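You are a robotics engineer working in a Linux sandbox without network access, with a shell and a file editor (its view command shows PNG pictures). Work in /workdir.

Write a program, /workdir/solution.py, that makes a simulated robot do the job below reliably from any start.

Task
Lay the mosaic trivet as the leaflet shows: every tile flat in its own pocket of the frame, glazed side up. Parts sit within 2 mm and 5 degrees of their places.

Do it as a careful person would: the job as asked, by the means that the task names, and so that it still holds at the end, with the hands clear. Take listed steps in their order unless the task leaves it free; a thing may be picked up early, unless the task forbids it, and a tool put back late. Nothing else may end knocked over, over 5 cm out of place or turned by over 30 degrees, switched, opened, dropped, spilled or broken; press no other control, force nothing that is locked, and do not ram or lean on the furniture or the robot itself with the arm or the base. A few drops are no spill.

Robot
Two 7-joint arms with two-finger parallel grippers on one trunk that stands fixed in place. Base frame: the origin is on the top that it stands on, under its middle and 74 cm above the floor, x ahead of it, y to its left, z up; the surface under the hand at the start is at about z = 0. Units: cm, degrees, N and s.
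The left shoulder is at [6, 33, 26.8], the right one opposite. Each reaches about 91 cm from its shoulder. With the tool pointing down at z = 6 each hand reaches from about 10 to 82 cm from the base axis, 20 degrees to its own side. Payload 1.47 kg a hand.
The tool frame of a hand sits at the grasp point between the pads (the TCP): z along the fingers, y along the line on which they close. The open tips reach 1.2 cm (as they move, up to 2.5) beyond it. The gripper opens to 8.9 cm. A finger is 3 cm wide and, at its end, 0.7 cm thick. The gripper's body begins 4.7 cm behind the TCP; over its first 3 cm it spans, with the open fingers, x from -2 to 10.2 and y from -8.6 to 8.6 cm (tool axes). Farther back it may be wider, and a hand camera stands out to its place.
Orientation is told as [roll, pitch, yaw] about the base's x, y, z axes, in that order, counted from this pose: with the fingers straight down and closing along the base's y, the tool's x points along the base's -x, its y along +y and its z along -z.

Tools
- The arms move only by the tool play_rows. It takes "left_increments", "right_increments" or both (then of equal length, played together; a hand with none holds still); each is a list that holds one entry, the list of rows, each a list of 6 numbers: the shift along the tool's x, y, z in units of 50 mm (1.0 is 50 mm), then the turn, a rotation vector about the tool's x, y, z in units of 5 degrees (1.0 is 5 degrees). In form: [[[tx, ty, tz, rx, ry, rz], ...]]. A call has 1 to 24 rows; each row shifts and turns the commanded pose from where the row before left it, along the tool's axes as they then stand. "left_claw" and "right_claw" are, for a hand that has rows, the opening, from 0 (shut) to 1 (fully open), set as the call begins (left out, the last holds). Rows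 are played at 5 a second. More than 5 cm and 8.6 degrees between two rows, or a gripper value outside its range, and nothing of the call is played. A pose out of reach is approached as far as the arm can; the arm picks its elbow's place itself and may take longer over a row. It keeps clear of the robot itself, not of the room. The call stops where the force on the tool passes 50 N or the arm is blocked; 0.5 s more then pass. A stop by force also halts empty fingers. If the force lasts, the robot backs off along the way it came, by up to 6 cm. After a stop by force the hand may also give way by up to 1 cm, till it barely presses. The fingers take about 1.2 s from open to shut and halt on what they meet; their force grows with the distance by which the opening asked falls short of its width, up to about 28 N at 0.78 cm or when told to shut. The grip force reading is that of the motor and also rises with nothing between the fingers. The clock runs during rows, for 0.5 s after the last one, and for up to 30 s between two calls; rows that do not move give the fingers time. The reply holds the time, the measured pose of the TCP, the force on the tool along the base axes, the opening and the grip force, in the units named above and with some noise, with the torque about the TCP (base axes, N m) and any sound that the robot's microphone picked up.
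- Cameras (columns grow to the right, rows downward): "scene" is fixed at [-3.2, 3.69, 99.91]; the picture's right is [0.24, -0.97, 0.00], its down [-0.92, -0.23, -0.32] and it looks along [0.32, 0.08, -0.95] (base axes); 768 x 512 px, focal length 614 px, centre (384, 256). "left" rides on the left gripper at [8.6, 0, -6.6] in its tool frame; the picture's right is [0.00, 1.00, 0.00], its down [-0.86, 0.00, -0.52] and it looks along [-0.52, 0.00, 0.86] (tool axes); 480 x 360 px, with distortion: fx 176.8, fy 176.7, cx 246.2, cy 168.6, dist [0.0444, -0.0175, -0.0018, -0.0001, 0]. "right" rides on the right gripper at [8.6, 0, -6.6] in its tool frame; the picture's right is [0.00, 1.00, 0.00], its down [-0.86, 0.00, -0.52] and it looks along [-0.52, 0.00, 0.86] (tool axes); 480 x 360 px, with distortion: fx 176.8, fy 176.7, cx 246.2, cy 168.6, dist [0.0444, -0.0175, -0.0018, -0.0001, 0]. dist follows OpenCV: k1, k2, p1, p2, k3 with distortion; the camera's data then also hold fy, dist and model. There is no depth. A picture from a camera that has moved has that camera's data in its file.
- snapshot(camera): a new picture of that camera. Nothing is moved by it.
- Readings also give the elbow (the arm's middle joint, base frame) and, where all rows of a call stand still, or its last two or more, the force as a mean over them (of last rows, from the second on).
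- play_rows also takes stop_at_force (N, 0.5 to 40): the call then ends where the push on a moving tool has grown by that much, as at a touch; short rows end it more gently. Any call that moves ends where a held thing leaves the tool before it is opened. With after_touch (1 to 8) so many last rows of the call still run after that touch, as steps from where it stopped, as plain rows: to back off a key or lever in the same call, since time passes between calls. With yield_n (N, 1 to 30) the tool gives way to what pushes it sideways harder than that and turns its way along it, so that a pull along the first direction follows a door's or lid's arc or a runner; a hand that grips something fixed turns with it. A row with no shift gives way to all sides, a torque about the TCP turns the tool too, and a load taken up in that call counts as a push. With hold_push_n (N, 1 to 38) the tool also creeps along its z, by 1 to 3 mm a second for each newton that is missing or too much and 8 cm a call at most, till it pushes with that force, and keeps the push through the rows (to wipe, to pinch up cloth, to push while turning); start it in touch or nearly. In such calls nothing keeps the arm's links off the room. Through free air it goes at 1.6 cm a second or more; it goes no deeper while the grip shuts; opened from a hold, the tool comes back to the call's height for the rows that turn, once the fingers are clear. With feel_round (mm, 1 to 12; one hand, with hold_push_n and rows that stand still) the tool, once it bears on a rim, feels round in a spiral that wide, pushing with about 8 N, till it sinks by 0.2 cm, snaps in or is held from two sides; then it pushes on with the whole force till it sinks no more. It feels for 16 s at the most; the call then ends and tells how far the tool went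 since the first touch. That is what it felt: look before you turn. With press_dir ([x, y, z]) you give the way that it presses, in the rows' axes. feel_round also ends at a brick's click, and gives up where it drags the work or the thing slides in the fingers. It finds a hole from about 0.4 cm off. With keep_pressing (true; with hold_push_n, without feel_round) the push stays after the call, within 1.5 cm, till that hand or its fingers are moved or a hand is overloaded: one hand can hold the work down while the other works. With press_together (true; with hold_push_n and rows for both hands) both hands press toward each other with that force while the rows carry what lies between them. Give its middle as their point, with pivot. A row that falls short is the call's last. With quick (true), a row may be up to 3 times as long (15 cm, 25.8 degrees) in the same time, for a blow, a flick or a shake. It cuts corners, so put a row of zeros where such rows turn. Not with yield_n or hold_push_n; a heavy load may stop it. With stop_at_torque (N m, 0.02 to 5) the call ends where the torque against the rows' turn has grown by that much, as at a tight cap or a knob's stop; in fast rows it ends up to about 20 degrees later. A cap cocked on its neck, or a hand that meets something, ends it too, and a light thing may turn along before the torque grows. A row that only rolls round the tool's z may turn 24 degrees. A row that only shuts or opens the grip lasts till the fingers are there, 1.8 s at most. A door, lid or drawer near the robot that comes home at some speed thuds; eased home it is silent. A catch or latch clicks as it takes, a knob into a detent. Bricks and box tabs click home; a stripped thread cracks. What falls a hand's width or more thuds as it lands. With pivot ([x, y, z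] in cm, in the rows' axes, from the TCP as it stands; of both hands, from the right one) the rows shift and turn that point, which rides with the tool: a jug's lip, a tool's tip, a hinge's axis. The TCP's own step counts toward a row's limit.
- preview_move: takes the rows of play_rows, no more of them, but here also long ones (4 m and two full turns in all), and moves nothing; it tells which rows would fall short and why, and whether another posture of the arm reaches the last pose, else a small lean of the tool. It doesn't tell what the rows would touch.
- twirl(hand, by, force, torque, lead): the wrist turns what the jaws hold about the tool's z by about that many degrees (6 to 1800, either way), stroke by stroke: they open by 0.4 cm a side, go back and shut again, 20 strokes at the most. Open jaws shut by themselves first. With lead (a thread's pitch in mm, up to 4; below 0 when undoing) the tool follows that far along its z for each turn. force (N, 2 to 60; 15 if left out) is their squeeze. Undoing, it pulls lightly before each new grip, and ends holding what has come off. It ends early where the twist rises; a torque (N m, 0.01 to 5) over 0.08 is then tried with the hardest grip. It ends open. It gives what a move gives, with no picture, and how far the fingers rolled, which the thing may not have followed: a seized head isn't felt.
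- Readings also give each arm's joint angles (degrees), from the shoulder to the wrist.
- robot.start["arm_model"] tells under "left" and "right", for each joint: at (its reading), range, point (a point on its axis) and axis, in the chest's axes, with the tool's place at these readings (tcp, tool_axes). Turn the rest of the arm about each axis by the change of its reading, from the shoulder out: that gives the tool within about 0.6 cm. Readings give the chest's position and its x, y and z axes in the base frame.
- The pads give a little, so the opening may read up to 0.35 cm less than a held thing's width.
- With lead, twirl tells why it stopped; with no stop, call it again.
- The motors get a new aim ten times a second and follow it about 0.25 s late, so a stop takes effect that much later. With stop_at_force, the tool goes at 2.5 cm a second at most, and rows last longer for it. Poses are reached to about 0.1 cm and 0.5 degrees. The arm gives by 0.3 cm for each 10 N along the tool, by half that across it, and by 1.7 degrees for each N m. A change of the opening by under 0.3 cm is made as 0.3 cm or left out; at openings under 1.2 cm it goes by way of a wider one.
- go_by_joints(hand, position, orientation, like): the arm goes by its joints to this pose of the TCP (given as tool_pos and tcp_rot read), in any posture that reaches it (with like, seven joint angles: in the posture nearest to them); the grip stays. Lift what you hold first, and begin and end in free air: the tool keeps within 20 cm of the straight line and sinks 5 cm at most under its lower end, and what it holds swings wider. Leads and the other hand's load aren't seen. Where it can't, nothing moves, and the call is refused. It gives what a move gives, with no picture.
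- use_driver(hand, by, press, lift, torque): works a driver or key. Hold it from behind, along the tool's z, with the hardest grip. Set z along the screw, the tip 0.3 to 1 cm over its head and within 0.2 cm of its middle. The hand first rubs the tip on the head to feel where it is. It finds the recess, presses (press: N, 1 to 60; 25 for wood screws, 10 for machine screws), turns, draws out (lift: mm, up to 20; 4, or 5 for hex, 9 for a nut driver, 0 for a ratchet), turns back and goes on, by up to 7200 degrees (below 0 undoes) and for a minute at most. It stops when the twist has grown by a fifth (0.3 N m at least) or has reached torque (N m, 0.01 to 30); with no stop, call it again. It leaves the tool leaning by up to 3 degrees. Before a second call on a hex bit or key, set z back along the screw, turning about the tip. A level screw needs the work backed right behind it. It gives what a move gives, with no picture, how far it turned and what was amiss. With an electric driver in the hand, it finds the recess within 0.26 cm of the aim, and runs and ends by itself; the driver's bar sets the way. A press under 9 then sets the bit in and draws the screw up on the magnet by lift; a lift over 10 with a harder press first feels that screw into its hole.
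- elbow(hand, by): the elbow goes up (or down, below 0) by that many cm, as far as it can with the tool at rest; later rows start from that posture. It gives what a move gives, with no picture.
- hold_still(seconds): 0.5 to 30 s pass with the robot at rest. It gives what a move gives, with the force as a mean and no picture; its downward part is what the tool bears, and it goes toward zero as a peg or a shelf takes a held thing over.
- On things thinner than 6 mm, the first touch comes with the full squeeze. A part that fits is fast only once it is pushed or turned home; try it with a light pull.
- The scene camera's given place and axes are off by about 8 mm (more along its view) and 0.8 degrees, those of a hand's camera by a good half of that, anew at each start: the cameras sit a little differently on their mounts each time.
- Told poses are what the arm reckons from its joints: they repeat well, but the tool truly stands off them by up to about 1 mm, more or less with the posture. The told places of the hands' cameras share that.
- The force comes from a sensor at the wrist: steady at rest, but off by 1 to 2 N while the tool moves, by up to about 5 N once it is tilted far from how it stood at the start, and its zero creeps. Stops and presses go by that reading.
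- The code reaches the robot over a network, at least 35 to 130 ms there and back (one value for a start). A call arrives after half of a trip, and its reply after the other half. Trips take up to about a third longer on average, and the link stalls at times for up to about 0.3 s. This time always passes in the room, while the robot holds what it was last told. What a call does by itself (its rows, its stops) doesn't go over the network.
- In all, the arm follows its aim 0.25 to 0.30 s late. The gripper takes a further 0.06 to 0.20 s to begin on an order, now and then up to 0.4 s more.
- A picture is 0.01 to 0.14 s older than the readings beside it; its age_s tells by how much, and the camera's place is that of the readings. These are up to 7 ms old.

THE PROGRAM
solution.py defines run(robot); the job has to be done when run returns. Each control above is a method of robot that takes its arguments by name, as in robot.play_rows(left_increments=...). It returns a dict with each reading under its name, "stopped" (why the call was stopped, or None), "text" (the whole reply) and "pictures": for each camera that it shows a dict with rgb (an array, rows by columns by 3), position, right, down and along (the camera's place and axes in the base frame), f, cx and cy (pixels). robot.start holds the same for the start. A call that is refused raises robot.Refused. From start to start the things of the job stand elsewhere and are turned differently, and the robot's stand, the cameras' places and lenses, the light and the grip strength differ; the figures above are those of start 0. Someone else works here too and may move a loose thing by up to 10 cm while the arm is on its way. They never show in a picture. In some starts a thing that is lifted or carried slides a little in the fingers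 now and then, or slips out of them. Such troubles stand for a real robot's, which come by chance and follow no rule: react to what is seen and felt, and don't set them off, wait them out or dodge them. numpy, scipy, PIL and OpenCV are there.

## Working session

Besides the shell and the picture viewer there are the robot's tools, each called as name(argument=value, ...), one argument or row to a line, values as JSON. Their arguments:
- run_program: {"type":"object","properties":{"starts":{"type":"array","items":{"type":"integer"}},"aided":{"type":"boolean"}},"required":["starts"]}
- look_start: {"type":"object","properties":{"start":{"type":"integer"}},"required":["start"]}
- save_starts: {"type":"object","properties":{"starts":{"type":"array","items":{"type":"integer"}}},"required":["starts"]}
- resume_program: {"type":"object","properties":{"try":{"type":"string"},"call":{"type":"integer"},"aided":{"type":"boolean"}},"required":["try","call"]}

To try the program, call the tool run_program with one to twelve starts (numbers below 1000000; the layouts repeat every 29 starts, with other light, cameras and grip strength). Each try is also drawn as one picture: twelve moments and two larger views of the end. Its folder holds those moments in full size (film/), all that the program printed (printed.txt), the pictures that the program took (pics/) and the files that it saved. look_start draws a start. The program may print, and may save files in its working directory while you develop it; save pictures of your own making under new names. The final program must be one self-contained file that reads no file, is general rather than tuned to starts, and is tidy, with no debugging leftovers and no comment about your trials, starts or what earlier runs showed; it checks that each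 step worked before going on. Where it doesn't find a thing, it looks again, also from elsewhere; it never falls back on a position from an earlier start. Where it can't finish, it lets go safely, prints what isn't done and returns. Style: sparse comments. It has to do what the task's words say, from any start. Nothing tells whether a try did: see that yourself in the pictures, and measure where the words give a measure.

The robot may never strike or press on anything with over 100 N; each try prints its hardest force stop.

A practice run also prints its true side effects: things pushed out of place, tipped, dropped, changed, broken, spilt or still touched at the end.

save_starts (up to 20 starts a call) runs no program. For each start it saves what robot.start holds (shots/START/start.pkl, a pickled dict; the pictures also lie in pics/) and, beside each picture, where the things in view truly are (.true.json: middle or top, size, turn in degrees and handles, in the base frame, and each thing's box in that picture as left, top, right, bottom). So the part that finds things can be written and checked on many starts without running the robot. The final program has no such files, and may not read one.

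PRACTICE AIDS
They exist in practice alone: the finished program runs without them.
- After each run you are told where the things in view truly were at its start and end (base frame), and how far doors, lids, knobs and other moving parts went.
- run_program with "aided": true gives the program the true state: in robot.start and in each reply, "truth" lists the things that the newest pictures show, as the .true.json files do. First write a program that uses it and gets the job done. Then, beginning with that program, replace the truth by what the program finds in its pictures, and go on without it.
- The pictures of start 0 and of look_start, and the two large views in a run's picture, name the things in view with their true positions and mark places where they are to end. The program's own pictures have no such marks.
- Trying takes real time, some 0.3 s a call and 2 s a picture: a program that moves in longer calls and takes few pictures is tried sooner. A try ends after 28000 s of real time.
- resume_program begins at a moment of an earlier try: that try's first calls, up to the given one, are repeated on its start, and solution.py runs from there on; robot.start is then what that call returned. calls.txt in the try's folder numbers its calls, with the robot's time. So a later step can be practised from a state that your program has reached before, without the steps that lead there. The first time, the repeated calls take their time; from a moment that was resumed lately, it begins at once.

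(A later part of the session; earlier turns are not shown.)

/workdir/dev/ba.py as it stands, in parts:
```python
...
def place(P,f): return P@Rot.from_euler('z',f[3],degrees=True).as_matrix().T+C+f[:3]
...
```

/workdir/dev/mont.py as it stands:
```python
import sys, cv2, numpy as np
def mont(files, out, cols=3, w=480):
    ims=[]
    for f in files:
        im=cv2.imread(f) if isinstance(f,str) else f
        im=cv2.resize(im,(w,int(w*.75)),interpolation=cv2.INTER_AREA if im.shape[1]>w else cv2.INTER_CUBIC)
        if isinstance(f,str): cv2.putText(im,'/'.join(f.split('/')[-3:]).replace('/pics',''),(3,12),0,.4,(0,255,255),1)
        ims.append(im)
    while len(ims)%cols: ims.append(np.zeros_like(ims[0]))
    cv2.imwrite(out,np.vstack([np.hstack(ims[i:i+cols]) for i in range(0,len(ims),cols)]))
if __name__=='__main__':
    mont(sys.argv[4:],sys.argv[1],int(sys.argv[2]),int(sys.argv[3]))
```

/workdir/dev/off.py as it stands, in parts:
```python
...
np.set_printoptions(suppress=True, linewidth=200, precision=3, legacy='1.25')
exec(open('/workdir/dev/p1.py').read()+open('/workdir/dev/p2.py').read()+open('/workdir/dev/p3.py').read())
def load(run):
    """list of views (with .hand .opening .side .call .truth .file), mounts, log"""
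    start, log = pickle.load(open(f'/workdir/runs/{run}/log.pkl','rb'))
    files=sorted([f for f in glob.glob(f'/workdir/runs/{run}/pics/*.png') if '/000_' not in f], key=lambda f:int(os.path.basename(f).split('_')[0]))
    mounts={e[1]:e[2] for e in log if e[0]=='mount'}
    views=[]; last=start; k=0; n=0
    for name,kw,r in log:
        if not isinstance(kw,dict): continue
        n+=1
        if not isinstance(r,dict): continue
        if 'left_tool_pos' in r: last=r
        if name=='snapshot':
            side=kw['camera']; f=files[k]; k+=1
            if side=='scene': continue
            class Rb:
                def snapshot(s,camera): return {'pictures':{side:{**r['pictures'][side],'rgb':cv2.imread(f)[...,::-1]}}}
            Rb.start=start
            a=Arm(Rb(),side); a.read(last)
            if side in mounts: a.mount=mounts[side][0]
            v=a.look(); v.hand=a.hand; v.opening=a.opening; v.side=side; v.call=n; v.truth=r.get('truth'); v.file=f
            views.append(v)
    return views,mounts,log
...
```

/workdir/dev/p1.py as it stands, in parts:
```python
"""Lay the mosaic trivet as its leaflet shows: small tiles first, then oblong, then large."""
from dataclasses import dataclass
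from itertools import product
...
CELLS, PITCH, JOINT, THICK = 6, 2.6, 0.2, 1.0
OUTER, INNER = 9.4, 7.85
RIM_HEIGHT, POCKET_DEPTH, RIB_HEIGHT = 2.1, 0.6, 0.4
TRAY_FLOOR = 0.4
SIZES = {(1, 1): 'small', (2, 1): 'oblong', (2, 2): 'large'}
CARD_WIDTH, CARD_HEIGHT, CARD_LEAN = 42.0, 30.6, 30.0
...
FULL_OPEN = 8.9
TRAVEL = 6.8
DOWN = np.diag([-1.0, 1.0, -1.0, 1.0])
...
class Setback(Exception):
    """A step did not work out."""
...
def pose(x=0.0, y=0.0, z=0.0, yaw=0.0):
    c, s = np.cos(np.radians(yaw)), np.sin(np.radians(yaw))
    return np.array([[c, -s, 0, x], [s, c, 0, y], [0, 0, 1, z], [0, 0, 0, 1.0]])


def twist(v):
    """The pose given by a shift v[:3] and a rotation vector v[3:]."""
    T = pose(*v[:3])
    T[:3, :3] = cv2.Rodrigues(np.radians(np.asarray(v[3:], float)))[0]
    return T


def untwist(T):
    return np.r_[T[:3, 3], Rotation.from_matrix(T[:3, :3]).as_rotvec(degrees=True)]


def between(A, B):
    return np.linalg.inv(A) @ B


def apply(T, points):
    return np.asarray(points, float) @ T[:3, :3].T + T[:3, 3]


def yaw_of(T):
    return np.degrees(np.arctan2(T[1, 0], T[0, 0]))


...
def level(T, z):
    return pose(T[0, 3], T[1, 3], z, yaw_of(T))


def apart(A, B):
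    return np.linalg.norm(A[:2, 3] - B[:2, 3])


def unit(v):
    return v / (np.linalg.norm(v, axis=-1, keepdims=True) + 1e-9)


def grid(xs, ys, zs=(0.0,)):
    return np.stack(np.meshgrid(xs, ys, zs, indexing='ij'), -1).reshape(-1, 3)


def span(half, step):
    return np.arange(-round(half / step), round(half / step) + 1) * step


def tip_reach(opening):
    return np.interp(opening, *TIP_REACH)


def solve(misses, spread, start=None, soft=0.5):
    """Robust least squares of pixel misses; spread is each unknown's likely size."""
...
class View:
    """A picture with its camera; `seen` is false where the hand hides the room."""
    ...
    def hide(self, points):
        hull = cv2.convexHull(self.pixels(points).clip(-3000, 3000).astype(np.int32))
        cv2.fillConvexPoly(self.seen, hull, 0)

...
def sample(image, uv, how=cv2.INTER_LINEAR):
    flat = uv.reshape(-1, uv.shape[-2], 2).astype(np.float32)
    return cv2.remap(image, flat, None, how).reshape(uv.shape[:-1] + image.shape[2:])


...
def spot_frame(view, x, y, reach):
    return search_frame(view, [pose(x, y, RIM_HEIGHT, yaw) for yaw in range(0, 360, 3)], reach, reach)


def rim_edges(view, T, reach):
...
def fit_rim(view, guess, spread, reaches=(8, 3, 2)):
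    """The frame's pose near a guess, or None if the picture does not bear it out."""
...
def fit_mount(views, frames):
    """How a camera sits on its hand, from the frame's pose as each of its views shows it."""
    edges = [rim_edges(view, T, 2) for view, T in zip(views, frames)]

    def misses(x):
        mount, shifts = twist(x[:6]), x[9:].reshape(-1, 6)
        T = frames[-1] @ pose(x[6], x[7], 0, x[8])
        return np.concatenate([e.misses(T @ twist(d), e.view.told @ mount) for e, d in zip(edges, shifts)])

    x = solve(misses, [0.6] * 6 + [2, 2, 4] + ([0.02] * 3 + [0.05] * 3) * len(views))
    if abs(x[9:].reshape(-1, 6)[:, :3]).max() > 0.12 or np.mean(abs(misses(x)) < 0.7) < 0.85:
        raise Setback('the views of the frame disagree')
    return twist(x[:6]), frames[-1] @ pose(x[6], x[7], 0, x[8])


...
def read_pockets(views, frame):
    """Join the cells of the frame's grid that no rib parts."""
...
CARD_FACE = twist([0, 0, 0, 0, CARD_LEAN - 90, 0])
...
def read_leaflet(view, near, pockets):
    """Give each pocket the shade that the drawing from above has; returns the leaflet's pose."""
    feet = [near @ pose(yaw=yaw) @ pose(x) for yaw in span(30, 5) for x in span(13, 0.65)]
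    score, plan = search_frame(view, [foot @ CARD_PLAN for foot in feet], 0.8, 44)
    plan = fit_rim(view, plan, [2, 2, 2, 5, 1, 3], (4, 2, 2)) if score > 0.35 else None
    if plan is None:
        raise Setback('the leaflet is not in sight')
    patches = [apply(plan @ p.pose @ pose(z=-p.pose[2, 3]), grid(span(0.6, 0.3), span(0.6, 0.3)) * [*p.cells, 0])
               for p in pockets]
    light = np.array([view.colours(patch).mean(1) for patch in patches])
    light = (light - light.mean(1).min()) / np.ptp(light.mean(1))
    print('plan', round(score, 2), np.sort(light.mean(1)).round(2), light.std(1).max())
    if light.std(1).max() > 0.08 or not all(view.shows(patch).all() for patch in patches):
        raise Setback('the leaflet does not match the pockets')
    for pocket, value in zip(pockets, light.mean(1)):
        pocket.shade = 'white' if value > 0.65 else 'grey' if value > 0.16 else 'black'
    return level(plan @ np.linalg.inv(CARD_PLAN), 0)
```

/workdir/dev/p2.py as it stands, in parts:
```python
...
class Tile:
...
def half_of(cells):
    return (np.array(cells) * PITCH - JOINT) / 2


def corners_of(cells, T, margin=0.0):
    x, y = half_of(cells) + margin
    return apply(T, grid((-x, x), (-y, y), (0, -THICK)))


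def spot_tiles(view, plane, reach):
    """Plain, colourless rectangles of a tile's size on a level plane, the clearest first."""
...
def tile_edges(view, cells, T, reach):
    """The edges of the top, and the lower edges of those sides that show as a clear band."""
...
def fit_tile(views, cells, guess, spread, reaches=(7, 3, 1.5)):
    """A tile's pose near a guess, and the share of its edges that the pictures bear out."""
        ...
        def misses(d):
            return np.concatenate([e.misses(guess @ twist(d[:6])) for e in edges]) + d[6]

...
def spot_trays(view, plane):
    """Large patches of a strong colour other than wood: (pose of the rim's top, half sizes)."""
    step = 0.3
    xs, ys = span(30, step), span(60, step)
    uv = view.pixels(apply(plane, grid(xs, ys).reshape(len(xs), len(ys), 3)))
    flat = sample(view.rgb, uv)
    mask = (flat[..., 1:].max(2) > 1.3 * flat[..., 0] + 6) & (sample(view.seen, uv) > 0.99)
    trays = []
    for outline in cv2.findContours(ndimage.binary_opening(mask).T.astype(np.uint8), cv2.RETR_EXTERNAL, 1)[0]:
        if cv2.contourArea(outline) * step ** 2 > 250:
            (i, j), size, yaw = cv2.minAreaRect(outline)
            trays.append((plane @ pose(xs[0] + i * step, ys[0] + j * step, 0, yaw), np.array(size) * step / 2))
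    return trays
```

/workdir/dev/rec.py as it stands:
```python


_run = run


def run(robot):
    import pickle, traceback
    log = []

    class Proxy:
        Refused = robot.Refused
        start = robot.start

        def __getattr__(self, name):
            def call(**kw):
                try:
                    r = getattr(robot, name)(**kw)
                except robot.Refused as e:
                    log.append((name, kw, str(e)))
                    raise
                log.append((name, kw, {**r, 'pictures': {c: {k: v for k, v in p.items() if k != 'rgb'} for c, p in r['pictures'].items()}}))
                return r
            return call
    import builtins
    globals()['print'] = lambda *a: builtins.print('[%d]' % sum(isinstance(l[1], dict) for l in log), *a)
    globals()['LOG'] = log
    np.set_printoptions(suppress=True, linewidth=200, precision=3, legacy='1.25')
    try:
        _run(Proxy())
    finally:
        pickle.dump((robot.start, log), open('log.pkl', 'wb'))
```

View /workdir/v/m.png

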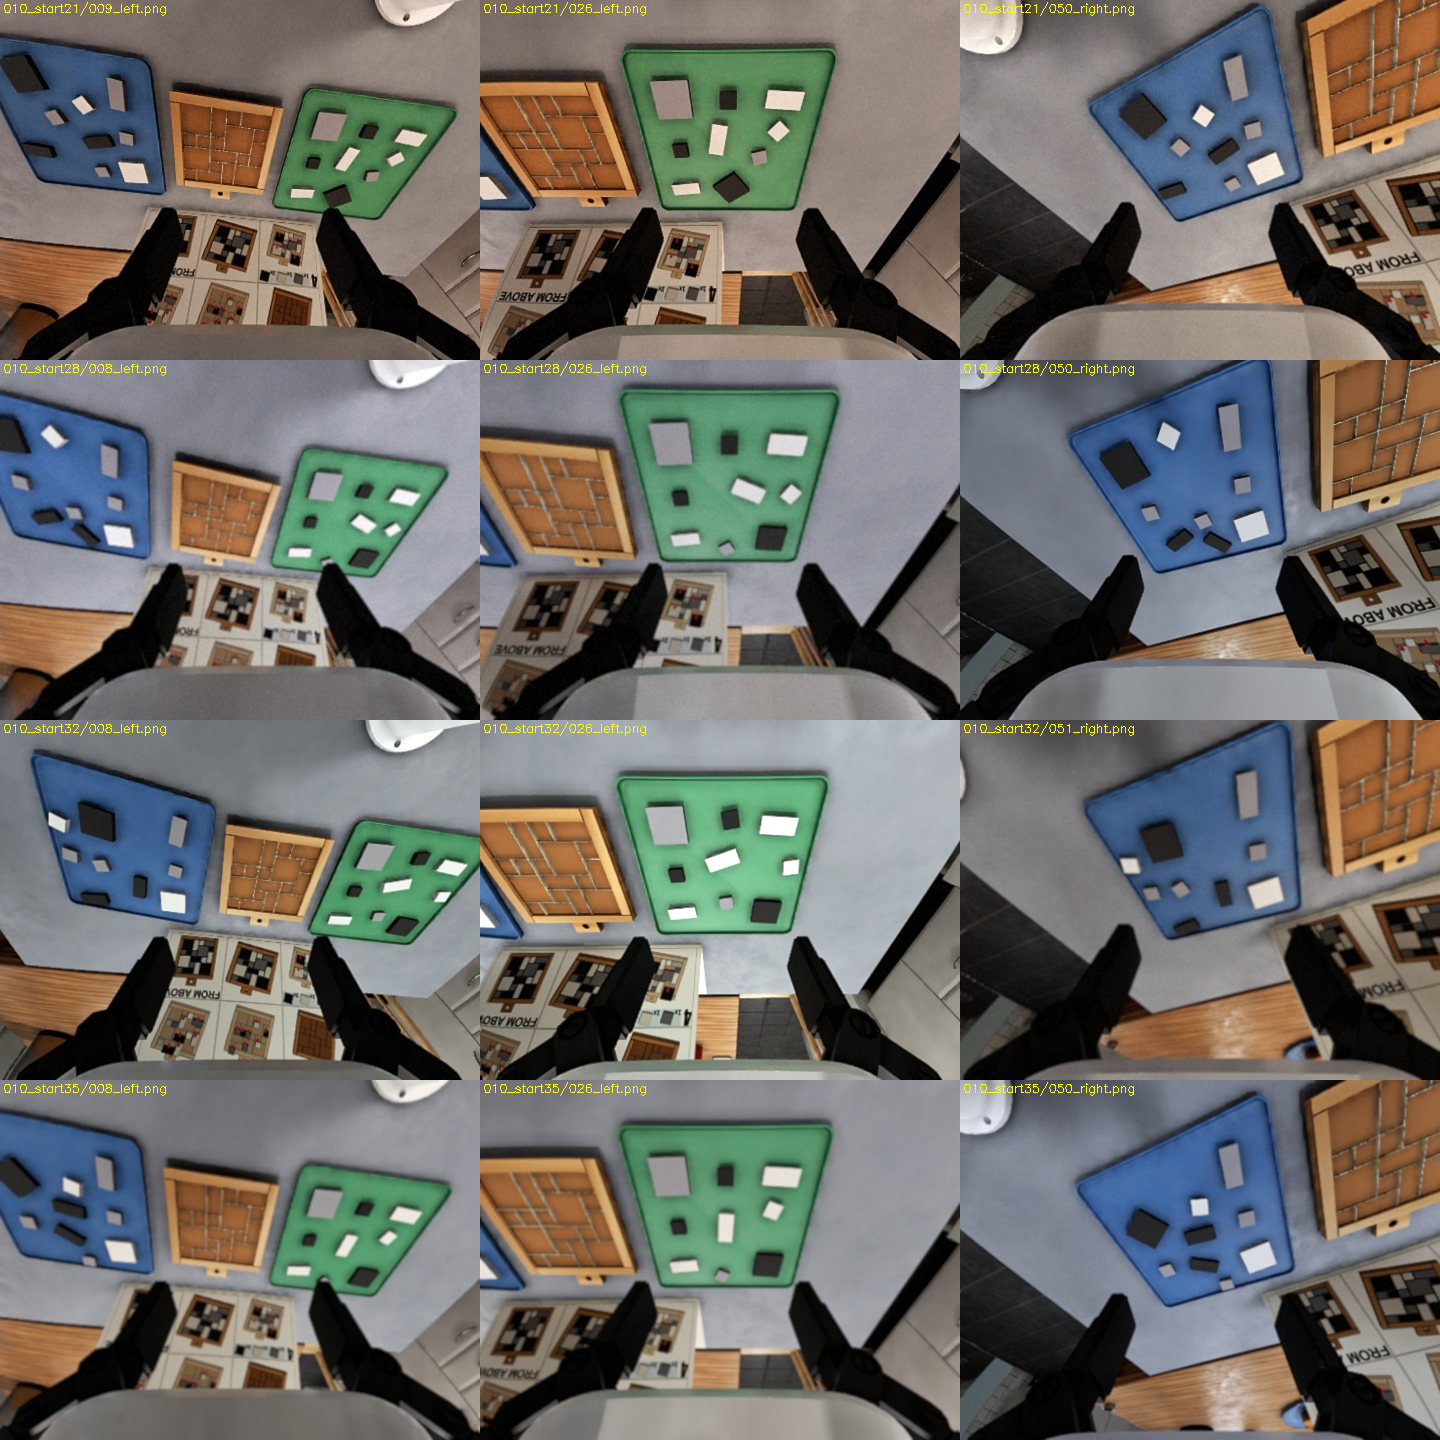

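```bash
cd /workdir && python - <<'E'
s=open('dev/p2.py').read()
s=s.replace('''    flat = sample(view.rgb, uv)
    mask = (flat[..., 1:].max(2) > 1.3 * flat[..., 0] + 6) & (sample(view.seen, uv) > 0.99)
''','''    red, green, blue = cv2.split(sample(view.rgb * view.seen[..., None], uv) + 5)
    mask = (blue > 1.6 * red) | (green > 0.6 * (red + blue))
''').replace("Large patches of a strong colour other than wood","Large blue or green patches")
open('dev/p2.py','w').write(s)
s=open('dev/p1.py').read()
s=s.replace("def unit(",'''def wrap(angle, period=360):
    return (angle + period / 2) % period - period / 2


def unit(''').replace("TRAY_FLOOR = 0.4","TRAY_FLOOR, TRAY_RIM = 0.4, 1.2")
s=s.replace("    print('plan', round(score, 2), np.sort(light.mean(1)).round(2), light.std(1).max())\n","")
open('dev/p1.py','w').write(s)
E
cat > dev/p3.py <<'E'
# ---------------------------------------------------------------- arms
# A hand's pose lies at the TCP, with z up the fingers and x away from its camera.

class Arm:
    """With its wrist flipped over, an arm works close to its own base; otherwise it reaches far."""

    def __init__(self, robot, side):
        self.robot, self.side = robot, side
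        model = robot.start['arm_model'][side]
        self.base = np.array(model['point'][0][:2])
        self.sense = round(model['axis'][0][2])
        self.mount = np.eye(4)
        self.calibrated = self.parked = False
        self.flipped = None
        self.read(robot.start)
        self.aim = self.hand

    def read(self, reply):
        self.hand = pose(*reply[self.side + '_tool_pos'])
        self.hand[:3, :3] = Rotation.from_euler('xyz', reply[self.side + '_tcp_rot'], degrees=True).as_matrix()
        self.opening = reply[self.side + '_opening']
        self.push = reply[self.side + '_wrist_force'][2]
        self.elbow = np.array(reply[self.side + '_elbow'])
        return reply

    def polar(self, T):
        d = T[:2, 3] - self.base
        return np.hypot(*d), np.degrees(np.arctan2(d[1], d[0]))

    def wrist_turn(self, T, flipped):
        return wrap(yaw_of(T) - self.polar(T)[1] - (0 if flipped else 180))

    def reaches(self, T, flipped):
        near, far = (13, 54) if flipped else (22.5, 71.5)
        return near < self.polar(T)[0] < far and abs(self.wrist_turn(T, flipped)) < 150

    def way(self, start, goal, step):
        """Poses from start to goal that go round the arm's base and keep the wrist within its range."""
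        ends = np.array([[*T[:3, 3], self.wrist_turn(T, self.flipped), *untwist(between(level(T, T[2, 3]), T))]
                         for T in (start, goal)])
        nearest = min(self.polar(start)[0], self.polar(goal)[0], 30)

        def at(t):
            x, y, z, turn, *lean = [1 - t, t] @ ends
            radius, bearing = self.polar(pose(x, y))
            turn += 0 if self.flipped else 180
            return pose(*self.base, z, bearing) @ pose(max(radius, nearest), 0, 0, turn) @ twist(lean)

        pace = np.array([untwist(between(at(t), at(t + 0.01))) * 100 for t in np.linspace(0, 0.99, 12)])
        count = int((np.linalg.norm(pace.reshape(-1, 2, 3), axis=2) / [step, 7.5]).max()) + 1
        return [at((k + 1) / count) for k in range(count)]

    def play(self, path, opening=None, **options):
        """Play poses as rows; returns why the robot stopped them early, if it did."""
        self.parked = False
        if opening is not None:
            options[self.side + '_claw'] = float(opening / FULL_OPEN)
        for first in range(0, len(path), 24):
            part = [self.aim] + path[first:first + 24]
            rows = [(untwist(DOWN @ between(a, b) @ DOWN) / 5).round(6).tolist() for a, b in zip(part, part[1:])]
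            reply = self.read(self.robot.play_rows(**{self.side + '_increments': [rows]}, **options))
            self.aim = self.hand if reply['stopped'] else part[-1]
            if reply['stopped']:
                return reply['stopped']
        return None

    def move(self, *goals, opening=None, step=4.0, rest=1, **options):
        """Go through free air. The commanded pose is never told, so the readings keep it in step."""
        path = [self.aim]
        for goal in goals:
            path += self.way(path[-1], goal, step)
        stopped = self.play(path[1:] + path[-1:] * rest, opening, **options)
        if stopped:
            raise Setback(f'the {self.side} arm was stopped: {stopped}')
        miss = untwist(between(self.aim, self.hand))
        worst = max(np.linalg.norm(miss[:3]), np.linalg.norm(miss[3:]) / 4)
        self.aim = self.aim @ twist(miss * (1 if worst > 0.3 else 0.6))
        if worst > 0.8:
            raise Setback(f'the {self.side} arm fell short')

    def settle(self, goal, within):
        """Close in on a pose till the readings put the hand within these distances along its axes."""
        for _ in range(5):
            if (abs(between(goal, self.hand)[:3, 3]) < within).all():
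                return
            self.move(goal, rest=0)

    def grip(self, opening):
        self.play([self.aim] * 5, opening)

    def lift(self, z, **options):
        self.move(level(self.aim, max(z, self.aim[2, 3])), step=1.5, **options)

    def touch(self, goal, force=2.0):
        """Creep toward a pose; returns whether something was met on the way."""
        count = int(min(23, np.linalg.norm(goal[:3, 3] - self.aim[:3, 3]) / 0.06 + 1))
        stride = untwist(between(self.aim, goal)) / count
        return bool(self.play([self.aim @ twist(stride * (k + 1)) for k in range(count)], stop_at_force=force))

    def tips(self):
        return self.hand[2, 3] - tip_reach(self.opening)

    def look(self):
        view = View(self.robot.snapshot(camera=self.side)['pictures'][self.side], self.mount)
        gap, tip = self.opening / 2, -tip_reach(self.opening)
        margin = 0.15 if self.calibrated else 0.7
        outline = [(gap - margin, tip - margin), (gap + 0.9 + margin, tip - margin), (gap - margin, 6),
                   (gap + 2.6 + margin, tip + 4.5), (gap + 4 + margin, 6)]
        for side in (-1, 1):
            view.hide(apply(self.hand, [(x, side * y, z) for x in (-1.6, 1.6) for y, z in outline]))
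        view.hide(apply(self.hand, grid((-2.5, 2), span(9, 1), (3.8, 6))))
        return view

    def park(self, flipped=None):
        """Wait off to the side, where there is room to change the posture."""
        heading = -50 * self.sense
        out = pose(*self.base, 30, heading) @ pose(38)
        if not self.parked:
            bearing = self.polar(self.aim)[1]
            slant = {None: yaw_of(self.aim) - bearing, True: 0, False: heading}[self.flipped]
            over = [pose(*self.base, 30, b) @ pose(38, 0, 0, slant) for b in np.linspace(bearing, heading, 4)]
            self.move(level(self.aim, max(self.aim[2, 3], 12)), *over)
        if flipped is not None and flipped != self.flipped:
            like = [-50, 10, 0, 100, 170, -70, 0] if flipped else [-50, -15, 0, 125, 0, 70, -130]
            self.read(self.robot.go_by_joints(hand=self.side, position=out[:3, 3].tolist(), like=like,
                                              orientation=[0, 0, heading if flipped else 2 * heading]))
            self.aim, self.flipped = self.hand, flipped
        self.parked = True

    def raise_elbow(self):
        sideways = between(pose(*self.base, 0, self.polar(self.hand)[1]), pose(*self.elbow))[1, 3]
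        if abs(sideways) > 14:
            self.read(self.robot.elbow(hand=self.side, by=10))
            self.aim = self.hand
            print('elbow', sideways, between(pose(*self.base, 0, self.polar(self.hand)[1]), pose(*self.elbow))[:3, 3])


E
cat > dev/p4.py <<'E'
# ---------------------------------------------------------------- the job

FLAT = [1, 1, 0.001, 0.001, 0.001, 10]
FEELER = 1.3


def over(T, z, opening=FEELER):
    """The level hand's pose with its fingertips at height z above a place."""
    return level(T, z + tip_reach(opening))


def finger_prints(T, inner, outer, margin):
    ys = np.linspace(inner, outer, 5)
    return apply(T, grid(np.linspace(-1.5 - margin, 1.5 + margin, 9), np.r_[ys, -ys]))


@dataclass
class Plan:
    """Who takes which tile where; the turns are the hand's, against the tile and against the pocket."""
    arm: Arm
    flipped: bool
    tile: Tile
    pocket: Pocket
    take_turn: int
    lay_turn: int
    depth: float
    ahead: float


class Job:
    def __init__(self, robot):
        self.robot = robot
        self.arms = [Arm(robot, 'left'), Arm(robot, 'right')]
        self.arm = self.arms[0]
        self.frame = self.leaflet = None
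        self.pockets, self.trays, self.tiles = [], [], []

    # ---- where the hands can go

    def relief(self, points, without=None):
        """The height of what is known to lie at these points."""
        blocks = [(T @ pose(z=dz), half - inset) for T, half in self.trays
                  for dz, inset in ((0, -0.2), (TRAY_FLOOR - TRAY_RIM, 0.8))]
        blocks += [(self.frame, OUTER), (self.frame @ pose(OUTER), 3),
                   (self.frame @ pose(z=RIB_HEIGHT - POCKET_DEPTH), INNER - 0.1)]
        blocks += [(self.frame @ p.pose, half_of(p.cells)) for p in self.pockets if p.filled]
        blocks += [(t.pose, half_of(t.cells)) for t in self.tiles if t is not without]
        height = np.zeros(len(points))
        for T, half in blocks:
            height[(abs((points - T[:3, 3])[:, :2] @ T[:2, :2]) < half).all(1)] = T[2, 3]
        return height

    def allows(self, arm, flipped, *poses):
        """Whether the arm reaches these poses, clear of the leaflet and of the robot's own stand."""
        for T in poses:
            if not arm.reaches(T, flipped):
                return False
            body = apply(T, HAND_OUTLINE)
            if min(np.linalg.norm(body[:, :2] - post, axis=1).min() for post in [(0, 0), self.arms[0].base,
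                                                                                 self.arms[1].base]) < 9:
                return False
            if self.leaflet is not None:
                wrist = pose(*T[:3, 3], arm.polar(T)[1]) @ pose(7.6 if flipped else 0)
                body = np.r_[body, apply(wrist, grid((0, 5), (-7, 7), (21,)))]
                up, right, out = apply(np.linalg.inv(self.leaflet @ CARD_FACE), body).T
                if np.max([out, abs(right) - CARD_WIDTH / 2, up - CARD_HEIGHT], 0).min() < 1.2:
                    return False
        return True

    def effort(self, arm, flipped):
        return 2 * (arm is not self.arm) + 6 * (arm.flipped != flipped)

    def engage(self, arm, flipped):
        for other in self.arms:
            if other is not arm:
                other.park()
        if arm.flipped != flipped:
            arm.park(flipped)
        self.arm = arm

    def travel(self, goal, opening=None):
        """Go to a pose, passing above everything on the table."""
        arm = self.arm
        up, across = (pose(z=max(0, TRAVEL - T[2, 3])) @ T for T in (arm.aim, goal))
        arm.move(up, across, opening=opening, rest=2)
        arm.raise_elbow()
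        if across[2, 3] > goal[2, 3]:
            arm.move(goal, step=0.5, stop_at_force=5)

    def visit(self, choices, arms=None, opening=None):
        """Take the handiest arm to the first of these poses that it may go to."""
        ways = sorted(product(arms or self.arms, (True, False)), key=lambda way: self.effort(*way))
        for (arm, flipped), goal in product(ways, choices):
            if self.allows(arm, flipped, goal):
                self.engage(arm, flipped)
                self.travel(goal, opening)
                return goal
        raise Setback('no arm reaches the place')

    def facing(self, T, z, ahead=0.0, slant=0.0, step=30):
        """Hand poses all round a place, those that face away from the robot first."""
        poses = [level(T, z) @ pose(yaw=turn + slant) @ pose(ahead) for turn in range(0, 360, step)]
        return sorted(poses, key=lambda H: abs(yaw_of(H)))

    def feel(self, T, top):
        """The height at which the fingertips, which hover above, meet a surface."""
        if not self.arm.touch(over(T, top - 0.4)):
            raise Setback('nothing was felt where a surface was seen')
        return self.arm.tips()

    # ---- finding things

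    def find_frame(self):
        for x, y in ((28, 14), (28, -8), (28, 36), (20, 14), (38, 0), (28, -30)):
            self.visit(self.facing(pose(x, y), 26, slant=8), opening=FULL_OPEN)
            view = self.arm.look()
            score, frame = spot_frame(view, x + 8, y, 24)
            frame = fit_rim(view, frame, [1, 1, 1, 1, 1, 3]) if score > 0.35 else None
            if frame is not None:
                self.frame = level(frame, RIM_HEIGHT)
                self.trays = self.trays or spot_trays(view, level(frame, TRAY_RIM))
                return
        raise Setback('the frame is nowhere to be seen')

    def calibrate(self, arm):
        """Learn how the hand's camera sits by viewing the frame from several sides and touching its rim."""
        self.visit(self.facing(self.frame, 15, -1, -8), [arm], FULL_OPEN)
        views = [arm.look()]
        guess = spot_frame(views[0], *self.frame[:2, 3], 14)[1]
        stands = [level(guess, 8) @ pose(yaw=turn) @ pose(*shift) for turn, shift in CALIBRATION_STANDS]
        for stand in stands:
            if self.allows(arm, arm.flipped, stand):
                self.travel(stand)
                views.append(arm.look())
        frames = [fit_rim(view, guess, [1, 1, 1, 1, 1, 3], (22, 10, 4, 2)) for view in views]
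        print('calib', len(views), [T is not None for T in frames])
        views, frames = ([item for item, T in zip(items, frames) if T is not None] for items in (views, frames))
        if len(views) < 4:
            raise Setback('the frame was not seen well enough')
        mount, self.frame = fit_mount(views, frames + [guess])
        spot = self.frame @ pose(0, -arm.sense * (OUTER + INNER) / 2)
        spot = self.visit(self.facing(spot, RIM_HEIGHT + 3.1, step=90), [arm], 0)
        rim = self.feel(spot, RIM_HEIGHT)
        arm.lift(TRAVEL)
        arm.mount = between(views[0].told, pose(z=rim - RIM_HEIGHT) @ views[0].told) @ mount
        arm.rim, arm.calibrated = rim, True
        print('mount', untwist(arm.mount), untwist(self.frame), 'rim', rim)
        LOG.append(('mount', arm.side, (arm.mount, self.frame)))
        for view in views:
            view.camera = view.told @ mount
        self.pockets = self.pockets or read_pockets(views, self.frame)

    def study_leaflet(self):
        near = pose(*self.frame[:2, 3]) @ pose(17)
        for x, y in ((-11, -12), (-13, -3), (-13, -22), (-18, 8), (-20, -12)):
            self.visit([H @ twist([0, 0, 0, 0, -25, 0]) for H in self.facing(near @ pose(x, y), 17)[:3]],
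                       opening=FULL_OPEN)
            with suppress(Setback):
                self.leaflet = read_leaflet(self.arm.look(), near, self.pockets)
                return
        raise Setback('the leaflet cannot be read')

    def survey(self, place, reach=17):
        self.visit(self.facing(place, 20, -3), opening=FULL_OPEN)
        view = self.arm.look()
        for tray in spot_trays(view, level(place, TRAY_RIM)):
            if apart(tray[0], place) < 5:
                self.trays = [t for t in self.trays if apart(t[0], place) > 15] + [tray]
        tiles = spot_tiles(view, level(place, TRAY_FLOOR + THICK), reach)
        white = max([t.light for t in tiles] + [200])
        for tile in tiles:
            tile.shade = 'white' if tile.light > 0.87 * white else 'grey' if tile.light > 0.36 * white else 'black'
        print('survey', [(t.cells, t.shade, round(t.light), round(t.score, 1)) for t in tiles])
        self.tiles = [t for t in self.tiles if apart(t.pose, place) > reach] + tiles

    # ---- one tile

    def plan(self, cells):
        best = (np.inf, None)
        for tile, take_turn in product(self.tiles, range(0, 360, 90)):
            pockets = [p for p in self.pockets if not p.filled and (p.cells, p.shade) == (tile.cells, tile.shade)]
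            if tile.cells != cells or not pockets:
                continue
            along, across = np.roll(half_of(cells), take_turn // 90)
            take = over(tile.pose @ pose(yaw=take_turn), tile.pose[2, 3] - 0.5)
            room = tile.pose[2, 3] - self.relief(finger_prints(take, across + 0.1, across + 1.4, 0.2), tile).max()
            for pocket, lay_turn in product(pockets, range(0, 360, 90)):
                if cells[0] != cells[1] and (lay_turn - take_turn) % 180:
                    continue
                seat = self.frame @ pocket.pose @ pose(yaw=lay_turn)
                lay = over(seat, seat[2, 3] - 0.5)
                free = seat[2, 3] - self.relief(finger_prints(lay, across + 0.1, across + 1.1, 0.05)).max()
                depth = max(0.25, min(0.55, free + 0.1, room - 0.15))
                for arm, flipped, ahead in product(self.arms, (True, False), (9.5 - along, 4)):
                    cost = (self.effort(arm, flipped) + 10 * (room < 0.4) + 10 * (room < 0.15) - 3 * depth
                            + 1.5 * (ahead == 4) + 0.2 * across + (abs(yaw_of(take)) + abs(yaw_of(lay))) / 180)
                    if cost < best[0] and self.allows(arm, flipped, take, lay, self.frame_stand(lay),
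                                                      level(take, TRAVEL) @ pose(yaw=8) @ pose(ahead)):
                        best = (cost, Plan(arm, flipped, tile, pocket, take_turn, lay_turn, depth, ahead))
        return best[1]

    def frame_stand(self, lay):
        return pose(*self.frame[:2, 3], TRAVEL, yaw_of(lay) + 6) @ pose(1)

    def take(self, plan):
        """Grip the tile by the upper part of its sides; returns its pose in the hand."""
        arm, tile, turn = plan.arm, plan.tile, pose(yaw=plan.take_turn)
        width = 2 * np.roll(half_of(tile.cells), plan.take_turn // 90)[1]
        self.engage(arm, plan.flipped)
        self.travel(level(tile.pose, TRAVEL) @ turn @ pose(yaw=8) @ pose(plan.ahead), FEELER)
        view = arm.look()
        near = [t for t in spot_tiles(view, tile.pose, 1.2) if t.cells == tile.cells]
        if not near:
            raise Setback('the tile is no longer where it was')
        guess = pose(*near[0].pose[:2, 3], tile.pose[2, 3] + arm.rim - RIM_HEIGHT, yaw_of(tile.pose) + wrap(yaw_of(near[0].pose) - yaw_of(tile.pose), 90))
        T, share = fit_tile([view], tile.cells, guess, FLAT)
        print('  look', untwist(T)[[0, 1, 5]], round(share, 2), round(near[0].light), round(near[0].score, 1))
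        H = T @ turn
        arm.move(level(H, TRAVEL - 1), over(H, T[2, 3] + 0.45), step=2.5)
        top = self.feel(H, T[2, 3])
        arm.move(over(H, top + 0.25), rest=0)
        arm.grip(width + 0.7)
        low = over(H, top - plan.depth, width)
        if arm.touch(low, 3):
            print('  blocked at', top - arm.tips())
            if top - arm.tips() < 0.12:
                raise Setback('there is no room for the fingers')
        else:
            arm.settle(low, (0.15, 0.15, 0.04))
        arm.grip(0)
        if abs(arm.opening - width) > 0.2:
            raise Setback('the fingers did not close on the tile')
        self.tiles.remove(tile)
        x, y, z = between(arm.hand, level(T, top))[:3, 3]
        print('  top', round(top, 2), 'held', np.r_[x, y, z + tip_reach(width)], arm.opening)
        return pose(x, 0, z, -plan.take_turn)

    def check_hold(self, view, cells, held, tag):
        arm = self.arm
        T = arm.hand @ held
        e = tile_edges(view, cells, T, 4)
        m = e.misses(T)
        local = apply(held, e.points)
        out = []
        for sx, low in ((-1, True), (-1, False), (1, False)):
            k = (abs(local[:, 1]) < arm.opening / 2 - 0.2) & (np.sign(local[:, 0]) == sx) & ((e.points[:, 2] < -0.5) == low)
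            out.append('%d %.2f±%.2f' % (k.sum(), sx * np.median(m[k]), np.std(m[k])) if k.any() else '-')
        print('  hold', tag, arm.opening, out)

    def lay(self, plan, held):
        arm, pocket = plan.arm, plan.pocket
        width = arm.opening
        turn = pose(yaw=plan.lay_turn - plan.take_turn) @ np.linalg.inv(held)
        self.check_hold(arm.look(), pocket.cells, held, 'grip')
        arm.lift(TRAVEL)
        arm.move(self.frame_stand(self.frame @ pocket.pose @ turn), step=3, rest=2)
        view = arm.look()
        self.check_hold(view, pocket.cells, held, 'stand')
        view.hide(corners_of(pocket.cells, arm.hand @ held, 0.3))
        frame = fit_rim(view, level(self.frame, arm.rim), [1, 1, 0.03, 0.1, 0.1, 3])
        if frame is None:
            raise Setback('the frame has moved')
        print('  frame', untwist(frame))
        self.frame = level(frame, RIM_HEIGHT)
        seat = level(frame, arm.rim) @ pocket.pose
        home = seat @ turn
        arm.move(level(home, TRAVEL), home @ pose(z=1.2), step=2.5)
        view = arm.look()
        self.check_hold(view, pocket.cells, held, 'hover')
        view.hide(corners_of(pocket.cells, arm.hand @ held, 0.3))
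        f2 = fit_rim(view, frame, [1, 1, 0.03, 0.1, 0.1, 3])
        if f2 is not None: print('  again', untwist(between(frame @ pocket.pose @ turn, f2 @ pocket.pose @ turn)))
        above = 1.2
        for dx, dy in PECKS:
            arm.settle(home @ pose(dx, dy, above), (0.04, 0.04, 0.12))
            met = arm.touch(home @ pose(dx, dy, -0.25))
            at = untwist(between(home, arm.hand))
            print('  peck', dx, dy, met, at, arm.push)
            if at[2] < 0.33:
                break
            above = at[2] + 0.25
            arm.move(arm.aim @ pose(z=0.25), rest=0)
        arm.grip(width + 0.5)
        arm.move(over(home, seat[2, 3] + 0.6), step=0.5)
        arm.grip(FEELER)
        top = self.feel(home, seat[2, 3])
        print('  seated', round(top - seat[2, 3], 2))
        pocket.filled = True
        arm.lift(TRAVEL)


HAND_OUTLINE = np.r_[grid((-1.5, 1.5), (-3.6, 3.6), (-2.5,)), grid((-2, 2), (-8.6, 8.6), (4.7,)),
                     grid((-10.2,), (-2.5, 2.5), (4.7,)), grid((-4.5, 4.5), (-7, 7), (7.7,))]
CALIBRATION_STANDS = [(98, (-1, 0)), (40, (-1, 0)), (-8, (-4, 5)), (-8, (3, -5)), (-50, (-1, 0)), (-82, (-3, -5)), (-82, (3, 5)), (-128, (-1, 0))]
PECKS = [(0, 0), (.08, 0), (-.08, 0), (0, .08), (0, -.08), (.08, .08), (-.08, -.08), (.08, -.08), (-.08, .08), (.16, 0), (-.16, 0)]


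def run(robot):
    job = Job(robot)
    job.arms[1].park(False)
    job.arms[0].park(True)
    job.find_frame()
    job.calibrate(job.arms[0])
    job.study_leaflet()
    job.survey(max(job.trays, key=lambda t: t[0][1, 3])[0])
    job.calibrate(job.arms[1])
    job.survey(min(job.trays, key=lambda t: t[0][1, 3])[0])
    for cells in SIZES:
        for _ in range(12):
            plan = job.plan(cells)
            if plan is None:
                break
            print('PLAN', plan.arm.side, plan.flipped, plan.tile.cells, plan.tile.shade, plan.tile.pose[:2, 3], plan.pocket.pose[:2, 3], plan.take_turn, plan.lay_turn, plan.depth, plan.ahead)
            try:
                job.lay(plan, job.take(plan))
            except Setback as e:
                print('SETBACK', e, LOG[-1][2]['text'] if LOG[-1][2]['stopped'] else '')
                job.arm.look()
                job.arm.grip(job.arm.opening + 0.5)
                job.arm.lift(TRAVEL + 3)
                job.arm.look()
                job.survey(min(job.trays, key=lambda t: apart(t[0], plan.tile.pose))[0])
    job.visit(job.facing(job.frame, 15, -1), opening=FULL_OPEN)
    job.arm.look()
    job.arm.park()


E
sed -i 's/^from dataclasses/from contextlib import suppress\nfrom dataclasses/' dev/p1.py
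sed -i 's/if side in mounts: a.mount=mounts\[side\]\[0\]/if side in mounts: a.mount=mounts[side][0]; a.calibrated=True/' dev/off.py
echo 'cd /workdir && cat dev/p1.py dev/p2.py dev/p3.py dev/p4.py dev/rec.py > solution.py && python -m py_compile solution.py' > dev/mk.sh; bash dev/mk.sh
```

```text
(no output)
```

run_program(
  starts=[0],
  aided=true,
)

```text
start 0: the program crashed; ended at 110 s after 53 calls; force stops 0; side effects: none; picture: runs/011_start0/film.png
truly, at the start (base frame, cm): trivet frame middle [36.0, 15.0, 1.1], turned -90.0 degrees; large black tile middle [42.7, 48.7, 0.9], turned -4.0 degrees; large white tile middle [43.4, -2.4, 0.9], turned -86.0 degrees; large grey tile middle [27.3, 33.3, 0.9], turned -88.0 degrees; large black tile middle [27.8, -17.7, 0.9], turned 6.0 degrees; oblong white tile middle [42.7, 33.3, 0.9], turned -84.0 degrees; oblong black tile middle [46.5, -9.0, 0.9], turned -91.0 degrees; oblong white tile middle [26.0, 40.2, 0.9], turned 152.0 degrees; oblong black tile middle [31.0, -9.7, 0.9], turned 29.0 degrees; oblong white tile middle [30.4, 51.7, 0.9], turned 89.0 degrees; oblong grey tile middle [28.0, -2.3, 0.9], turned -7.0 degrees; small grey tile middle [40.6, 39.7, 0.9], turned 170.0 degrees; small grey tile middle [42.0, -12.2, 0.9], turned -126.0 degrees; small white tile middle [35.5, 45.5, 0.9], turned 106.0 degrees; small grey tile middle [35.7, -2.4, 0.9], turned -97.0 degrees; small black tile middle [35.0, 33.3, 0.9], turned -86.0 degrees
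truly, at the end (base frame, cm): trivet frame middle [36.0, 15.0, 1.1], turned -90.0 degrees; large black tile middle [42.7, 48.7, 0.9], turned -4.0 degrees; large white tile middle [43.4, -2.4, 0.9], turned -86.0 degrees; large grey tile middle [27.3, 33.3, 0.9], turned -88.0 degrees; large black tile middle [27.8, -17.7, 0.9], turned 6.0 degrees; oblong white tile middle [42.7, 33.3, 0.9], turned -84.0 degrees; oblong black tile middle [46.5, -9.0, 0.9], turned -91.0 degrees; oblong white tile middle [26.0, 40.2, 0.9], turned 152.0 degrees; oblong black tile middle [31.0, -9.7, 0.9], turned 29.0 degrees; oblong white tile middle [30.4, 51.7, 0.9], turned 89.0 degrees; oblong grey tile middle [28.0, -2.3, 0.9], turned -7.0 degrees; small grey tile middle [40.6, 39.7, 0.9], turned 170.0 degrees; small grey tile middle [42.0, -12.2, 0.9], turned -126.0 degrees; small white tile middle [35.5, 45.5, 0.9], turned 106.0 degrees; small grey tile middle [35.7, -2.4, 0.9], turned -97.0 degrees; small black tile middle [35.0, 33.3, 0.9], turned -86.0 degrees
[20] elbow 14.399216221353491 [ 8.616  2.354 55.22 ]
[25] calib 9 [True, True, True, True, True, True, True, True, True]
[29] mount [0.015 0.323 0.211 0.575 0.059 0.002] [34.485 14.967  2.1    0.     0.    -0.267] rim 2.07
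[33] survey [((2, 1), 'white', 216, 11.5), ((2, 1), 'white', 216, 8.2), ((1, 1), 'white', 217, 7.4), ((1, 1), 'black', 32, 7.1), ((1, 1), 'black', 32, 6.2), ((2, 2), 'grey', 135, 5.3), ((2, 1), 'white', 216, 5.1), ((2, 2), 'black', 36, 3.6), ((1, 1), 'grey', 143, 2.5)]
[53] calib 8 [True, True, True, True, True, True, True, True]
Traceback (most recent call last):
  File "solution.py", line 900, in run
    _run(Proxy())
    ~~~~^^^^^^^^^
  File "solution.py", line 850, in run
    job.calibrate(job.arms[1])
    ~~~~~~~~~~~~~^^^^^^^^^^^^^
  File "solution.py", line 684, in calibrate
    mount, self.frame = fit_mount(views, frames + [guess])
                        ~~~~~~~~~^^^^^^^^^^^^^^^^^^^^^^^^^
  File "solution.py", line 248, in fit_mount
    raise Setback('the views of the frame disagree')
<run_path>.Setback: the views of the frame disagree
```

```bash
cd /workdir && cat > /tmp/t.py <<'E'
exec(open('/workdir/dev/off.py').read())
V,M,log=load('011_start0')
for side in ('left','right'):
    views=[v for v in V if v.side==side and (abs(v.hand[2,3]-8)<.3 or abs(v.hand[2,3]-15)<.3)]
    for v in views: v.camera=v.told
    guess=M['left'][1]
    frames=[fit_rim(view, guess, [1, 1, 1, 1, 1, 3], (22, 10, 4, 2)) for view in views]
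    edges = [rim_edges(view, T, 2) for view, T in zip(views, frames)]
    def misses(x):
        mount, shifts = twist(x[:6]), x[9:].reshape(-1, 6)
        T = guess @ pose(x[6], x[7], 0, x[8])
        return np.concatenate([e.misses(T @ twist(d), e.view.told @ mount) for e, d in zip(edges, shifts)])
    x = solve(misses, [0.6] * 6 + [2, 2, 4] + ([0.02] * 3 + [0.05] * 3) * len(views))
    print(x[:9])
    for v,d,e in zip(views,x[9:].reshape(-1,6),edges):
        q=[r for n,k,r in [l for l in log if isinstance(l[1],dict)][:v.call] if 'left_tool_pos' in r][-1][side+'_joint angles']
        print(untwist(v.hand).round(1),d,len(e.points),q)
    print(np.mean(abs(misses(x))<.7))
E
python /tmp/t.py
```

```text
[ 0.015  0.338  0.186  0.573  0.06  -0.001  0.     0.     0.002]
[33.3 15.  14.9  0.1  0.1 -8.7] [-0.003 -0.011 -0.001  0.003  0.03  -0.001] 142 [-28.9, 18.1, 73.2, 123.1, 158.3, -53.7, 48.2]
[34.4 13.9  8.1 -0.   0.5 98.2] [ 0.017 -0.006  0.038  0.159 -0.011 -0.016] 108 [3.4, 19.6, 36.6, 122.8, 163.4, -42.4, 149.1]
[33.4 14.2  8.  -0.2  0.  40.1] [0.001 0.005 0.003 0.038 0.061 0.005] 120 [-7.7, 21.4, 51.1, 125.8, 155.6, -42.8, 99.9]
[31.  20.3  8.   0.4 -0.1 -8. ] [-0.016 -0.005 -0.016 -0.043  0.099 -0.029] 118 [-36.1, 17.6, 73.5, 137.6, 152.9, -40.5, 49.9]
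[36.5  9.5  8.   0.1  0.2 -8.2] [-0.002  0.018  0.008  0.027  0.057  0.014] 85 [-5.1, 35.3, 58.1, 114.7, 141.5, -51.9, 65.6]
[ 33.6  15.6   8.   -0.3  -0.2 -49.9] [ 0.015  0.004 -0.005 -0.031  0.05   0.004] 121 [-27.2, 33.4, 75.7, 130.3, 135.9, -49.5, 28.0]
[ 28.9  17.1   8.   -0.1  -0.1 -82.1] [-0.002  0.019  0.019 -0.11   0.038  0.015] 124 [-3.4, 8.4, 41.6, 136.6, 170.9, -37.4, -37.0]
[ 39.6  12.6   8.   -0.2  -0.  -81.7] [ 0.012 -0.014 -0.026  0.04  -0.039  0.01 ] 83 [5.6, 28.2, 33.9, 110.6, 159.2, -47.4, -31.0]
[  34.8   15.7    8.     0.2   -0.1 -128.1] [-0.021 -0.01  -0.021 -0.015 -0.044 -0.003] 111 [-9.9, 21.8, 50.2, 124.9, 155.3, -43.3, -71.4]
0.9990118577075099
[ 0.023 -0.096 -0.138  0.498  0.011 -0.466 -0.152  0.157  0.937]
[33.3 15.2 15.  -0.1  0.  -8.3] [0.008 0.054 0.006 0.043 0.077 0.007] 135 [16.7, 30.1, 51.7, 102.7, -27.0, 60.6, -93.4]
[34.6 13.9  8.   0.3  0.  98.2] [ 0.054  0.018  0.004  0.228 -0.021 -0.027] 102 [54.3, 25.7, 4.7, 108.6, -2.4, 45.9, 141.9]
[31.2 20.5  8.   0.2 -0.2 -8.1] [-0.127  0.004  0.011  0.052 -0.064 -0.028] 112 [25.3, 45.1, 50.3, 95.0, -39.6, 59.1, -83.3]
[36.8  9.6  8.   0.1  0.2 -7.6] [ 0.022 -0.018  0.049  0.099  0.122  0.036] 89 [4.9, 35.0, 54.6, 112.6, -36.4, 51.5, -93.8]
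[ 33.9  15.7   8.   -0.4  -0.2 -49.9] [ 0.049 -0.018 -0.045  0.029  0.055 -0.005] 120 [22.3, 36.6, 44.3, 103.5, -31.5, 53.4, -49.4]
[ 29.   17.3   8.    0.1   0.3 -82.1] [ 0.013  0.05  -0.032 -0.121  0.078  0.023] 121 [30.3, 32.7, 39.5, 106.8, -26.4, 49.8, -15.2]
[ 39.9  12.7   8.   -0.1  -0.2 -82. ] [-0.005 -0.073  0.028  0.053  0.009 -0.014] 80 [20.6, 35.2, 38.4, 102.2, -27.3, 52.2, -26.9]
[  35.1   15.8    8.    -0.2   -0.2 -128.2] [-0.015 -0.016 -0.021  0.035  0.01   0.008] 107 [32.8, 32.6, 30.4, 102.7, -20.7, 50.6, 20.8]
0.9722863741339491
```

```bash
cd /workdir && sed -i 's/(\[0.02\] \* 3 + \[0.05\] \* 3)/([0.04] * 3 + [0.07] * 3)/; s/max() > 0.12 or/max() > 0.3 or/; s/x = solve(misses, \[0.6\] \* 6/x = solve(misses, [0.6] * 3 + [0.3] * 3/' dev/p1.py && bash dev/mk.sh
```

```text
(no output)
```

run_program(
  starts=[0],
  aided=true,
)

```text
start 0: the program crashed; ended at 872 s after 547 calls; force stops 0; side effects: none; picture: runs/012_start0/film.png
truly, at the start (base frame, cm): trivet frame middle [36.0, 15.0, 1.1], turned -90.0 degrees; large black tile middle [42.7, 48.7, 0.9], turned -4.0 degrees; large white tile middle [43.4, -2.4, 0.9], turned -86.0 degrees; large grey tile middle [27.3, 33.3, 0.9], turned -88.0 degrees; large black tile middle [27.8, -17.7, 0.9], turned 6.0 degrees; oblong white tile middle [42.7, 33.3, 0.9], turned -84.0 degrees; oblong black tile middle [46.5, -9.0, 0.9], turned -91.0 degrees; oblong white tile middle [26.0, 40.2, 0.9], turned 152.0 degrees; oblong black tile middle [31.0, -9.7, 0.9], turned 29.0 degrees; oblong white tile middle [30.4, 51.7, 0.9], turned 89.0 degrees; oblong grey tile middle [28.0, -2.3, 0.9], turned -7.0 degrees; small grey tile middle [40.6, 39.7, 0.9], turned 170.0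 degrees; small grey tile middle [42.0, -12.2, 0.9], turned -126.0 degrees; small white tile middle [35.5, 45.5, 0.9], turned 106.0 degrees; small grey tile middle [35.7, -2.4, 0.9], turned -97.0 degrees; small black tile middle [35.0, 33.3, 0.9], turned -86.0 degrees
truly, at the end (base frame, cm): trivet frame middle [36.0, 15.0, 1.1], turned -90.0 degrees; large black tile middle [42.7, 48.7, 0.9], turned -4.0 degrees; large white tile middle [43.4, -2.4, 0.9], turned -86.0 degrees; large grey tile middle [27.3, 33.3, 0.9], turned -88.0 degrees; large black tile middle [27.8, -17.7, 0.9], turned 6.0 degrees; oblong white tile middle [34.5, 21.6, 2.0], turned 0.0 degrees; oblong black tile middle [45.9, -8.9, 0.9], turned -90.0 degrees; oblong white tile middle [29.3, 13.7, 2.0], turned 180.0 degrees; oblong black tile middle [35.8, 15.0, 2.0], turned 90.0 degrees; oblong white tile middle [39.7, 16.3, 2.0], turned -1.0 degrees; oblong grey tile middle [28.0, 20.2, 2.0], turned -90.0 degrees; small grey tile middle [33.2, 8.5, 2.0], turned 180.0 degrees; small grey tile middle [38.4, 13.7, 2.0], turned -90.0 degrees; small white tile middle [28.0, 16.3, 2.0], turned 90.0 degrees; small grey tile middle [33.2, 13.7, 2.0], turned -90.0 degrees; small black tile middle [30.6, 21.5, 2.0], turned -91.0 degrees
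478]   frame [34.504 14.978  2.042  0.     0.096 -0.328]
[480]   hold hover 2.37 ['12 0.09±0.01', '12 1.17±0.14', '12 1.64±0.70']
[480]   again [-0.012  0.04  -0.015  0.032  0.043  0.014]
[486]   peck 0 0 True [-0.043  0.002  0.375 -0.299 -0.401  0.227] 0.7
[489]   peck 0.08 0 True [ 0.056  0.032  0.415  0.     0.2   -0.272] 0.4
[492]   peck -0.08 0 True [-0.004  0.012  0.365 -0.     0.2    0.228] 0.9
[499]   peck 0 0.08 True [ 0.036  0.112  0.355 -0.4    0.101 -0.272] 1.0
[506]   peck 0 -0.08 True [ 0.007 -0.088  0.495  0.001  0.2   -0.372] 0.8
[509]   peck 0.08 0.08 True [ 0.046  0.072  0.395  0.101 -0.3    0.228] 0.7
[513]   peck -0.08 -0.08 True [-0.133 -0.009  0.455 -0.     0.2    0.128] 0.2
[516]   peck 0.08 -0.08 True [ 0.077 -0.068  0.485 -0.401 -0.399 -0.374] 0.8
[519]   peck -0.08 0.08 True [-0.074  0.092  0.385 -0.     0.2    0.128] 0.8
[522]   peck 0.16 0 True [ 0.136  0.013  0.525 -0.     0.2    0.228] 0.0
[527]   peck -0.16 0 True [-0.134  0.031  0.405  0.1   -0.3   -0.172] 0.3
[532]   seated 0.1
[533] PLAN right False (2, 1) black [46.6   -8.664] [ 6.5 -2.6] 0 0 0.25 7.0
[537] elbow 20.065267553925263 [14.834  5.075 52.11 ]
[538]   look [46.595 -8.697 89.334] 0.9 34 2.7
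[544] SETBACK the fingers did not close on the tile 
Traceback (most recent call last):
  File "solution.py", line 859, in run
    job.lay(plan, job.take(plan))
                  ~~~~~~~~^^^^^^
  File "solution.py", line 776, in take
    raise Setback('the fingers did not close on the tile')
<run_path>.Setback: the fingers did not close on the tile

During handling of the above exception, another exception occurred:

Traceback (most recent call last):
  File "solution.py", line 900, in run
    _run(Proxy())
    ~~~~^^^^^^^^^
  File "solution.py", line 864, in run
    job.arm.lift(TRAVEL + 3)
    ~~~~~~~~~~~~^^^^^^^^^^^^
  File "solution.py", line 499, in lift
    self.move(level(self.aim, max(z, self.aim[2, 3])), step=1.5, **options)
    ~~~~~~~~~^^^^^^^^^^^^^^^^^^^^^^^^^^^^^^^^^^^^^^^^^^^^^^^^^^^^^^^^^^^^^^
  File "solution.py", line 481, in move
    raise Setback(f'the {self.side} arm was stopped: {stopped}')
<run_path>.Setback: the right arm was stopped: stopped in row 3 (right hand): the held thing left the tool; the commanded pose is now the measured one
```

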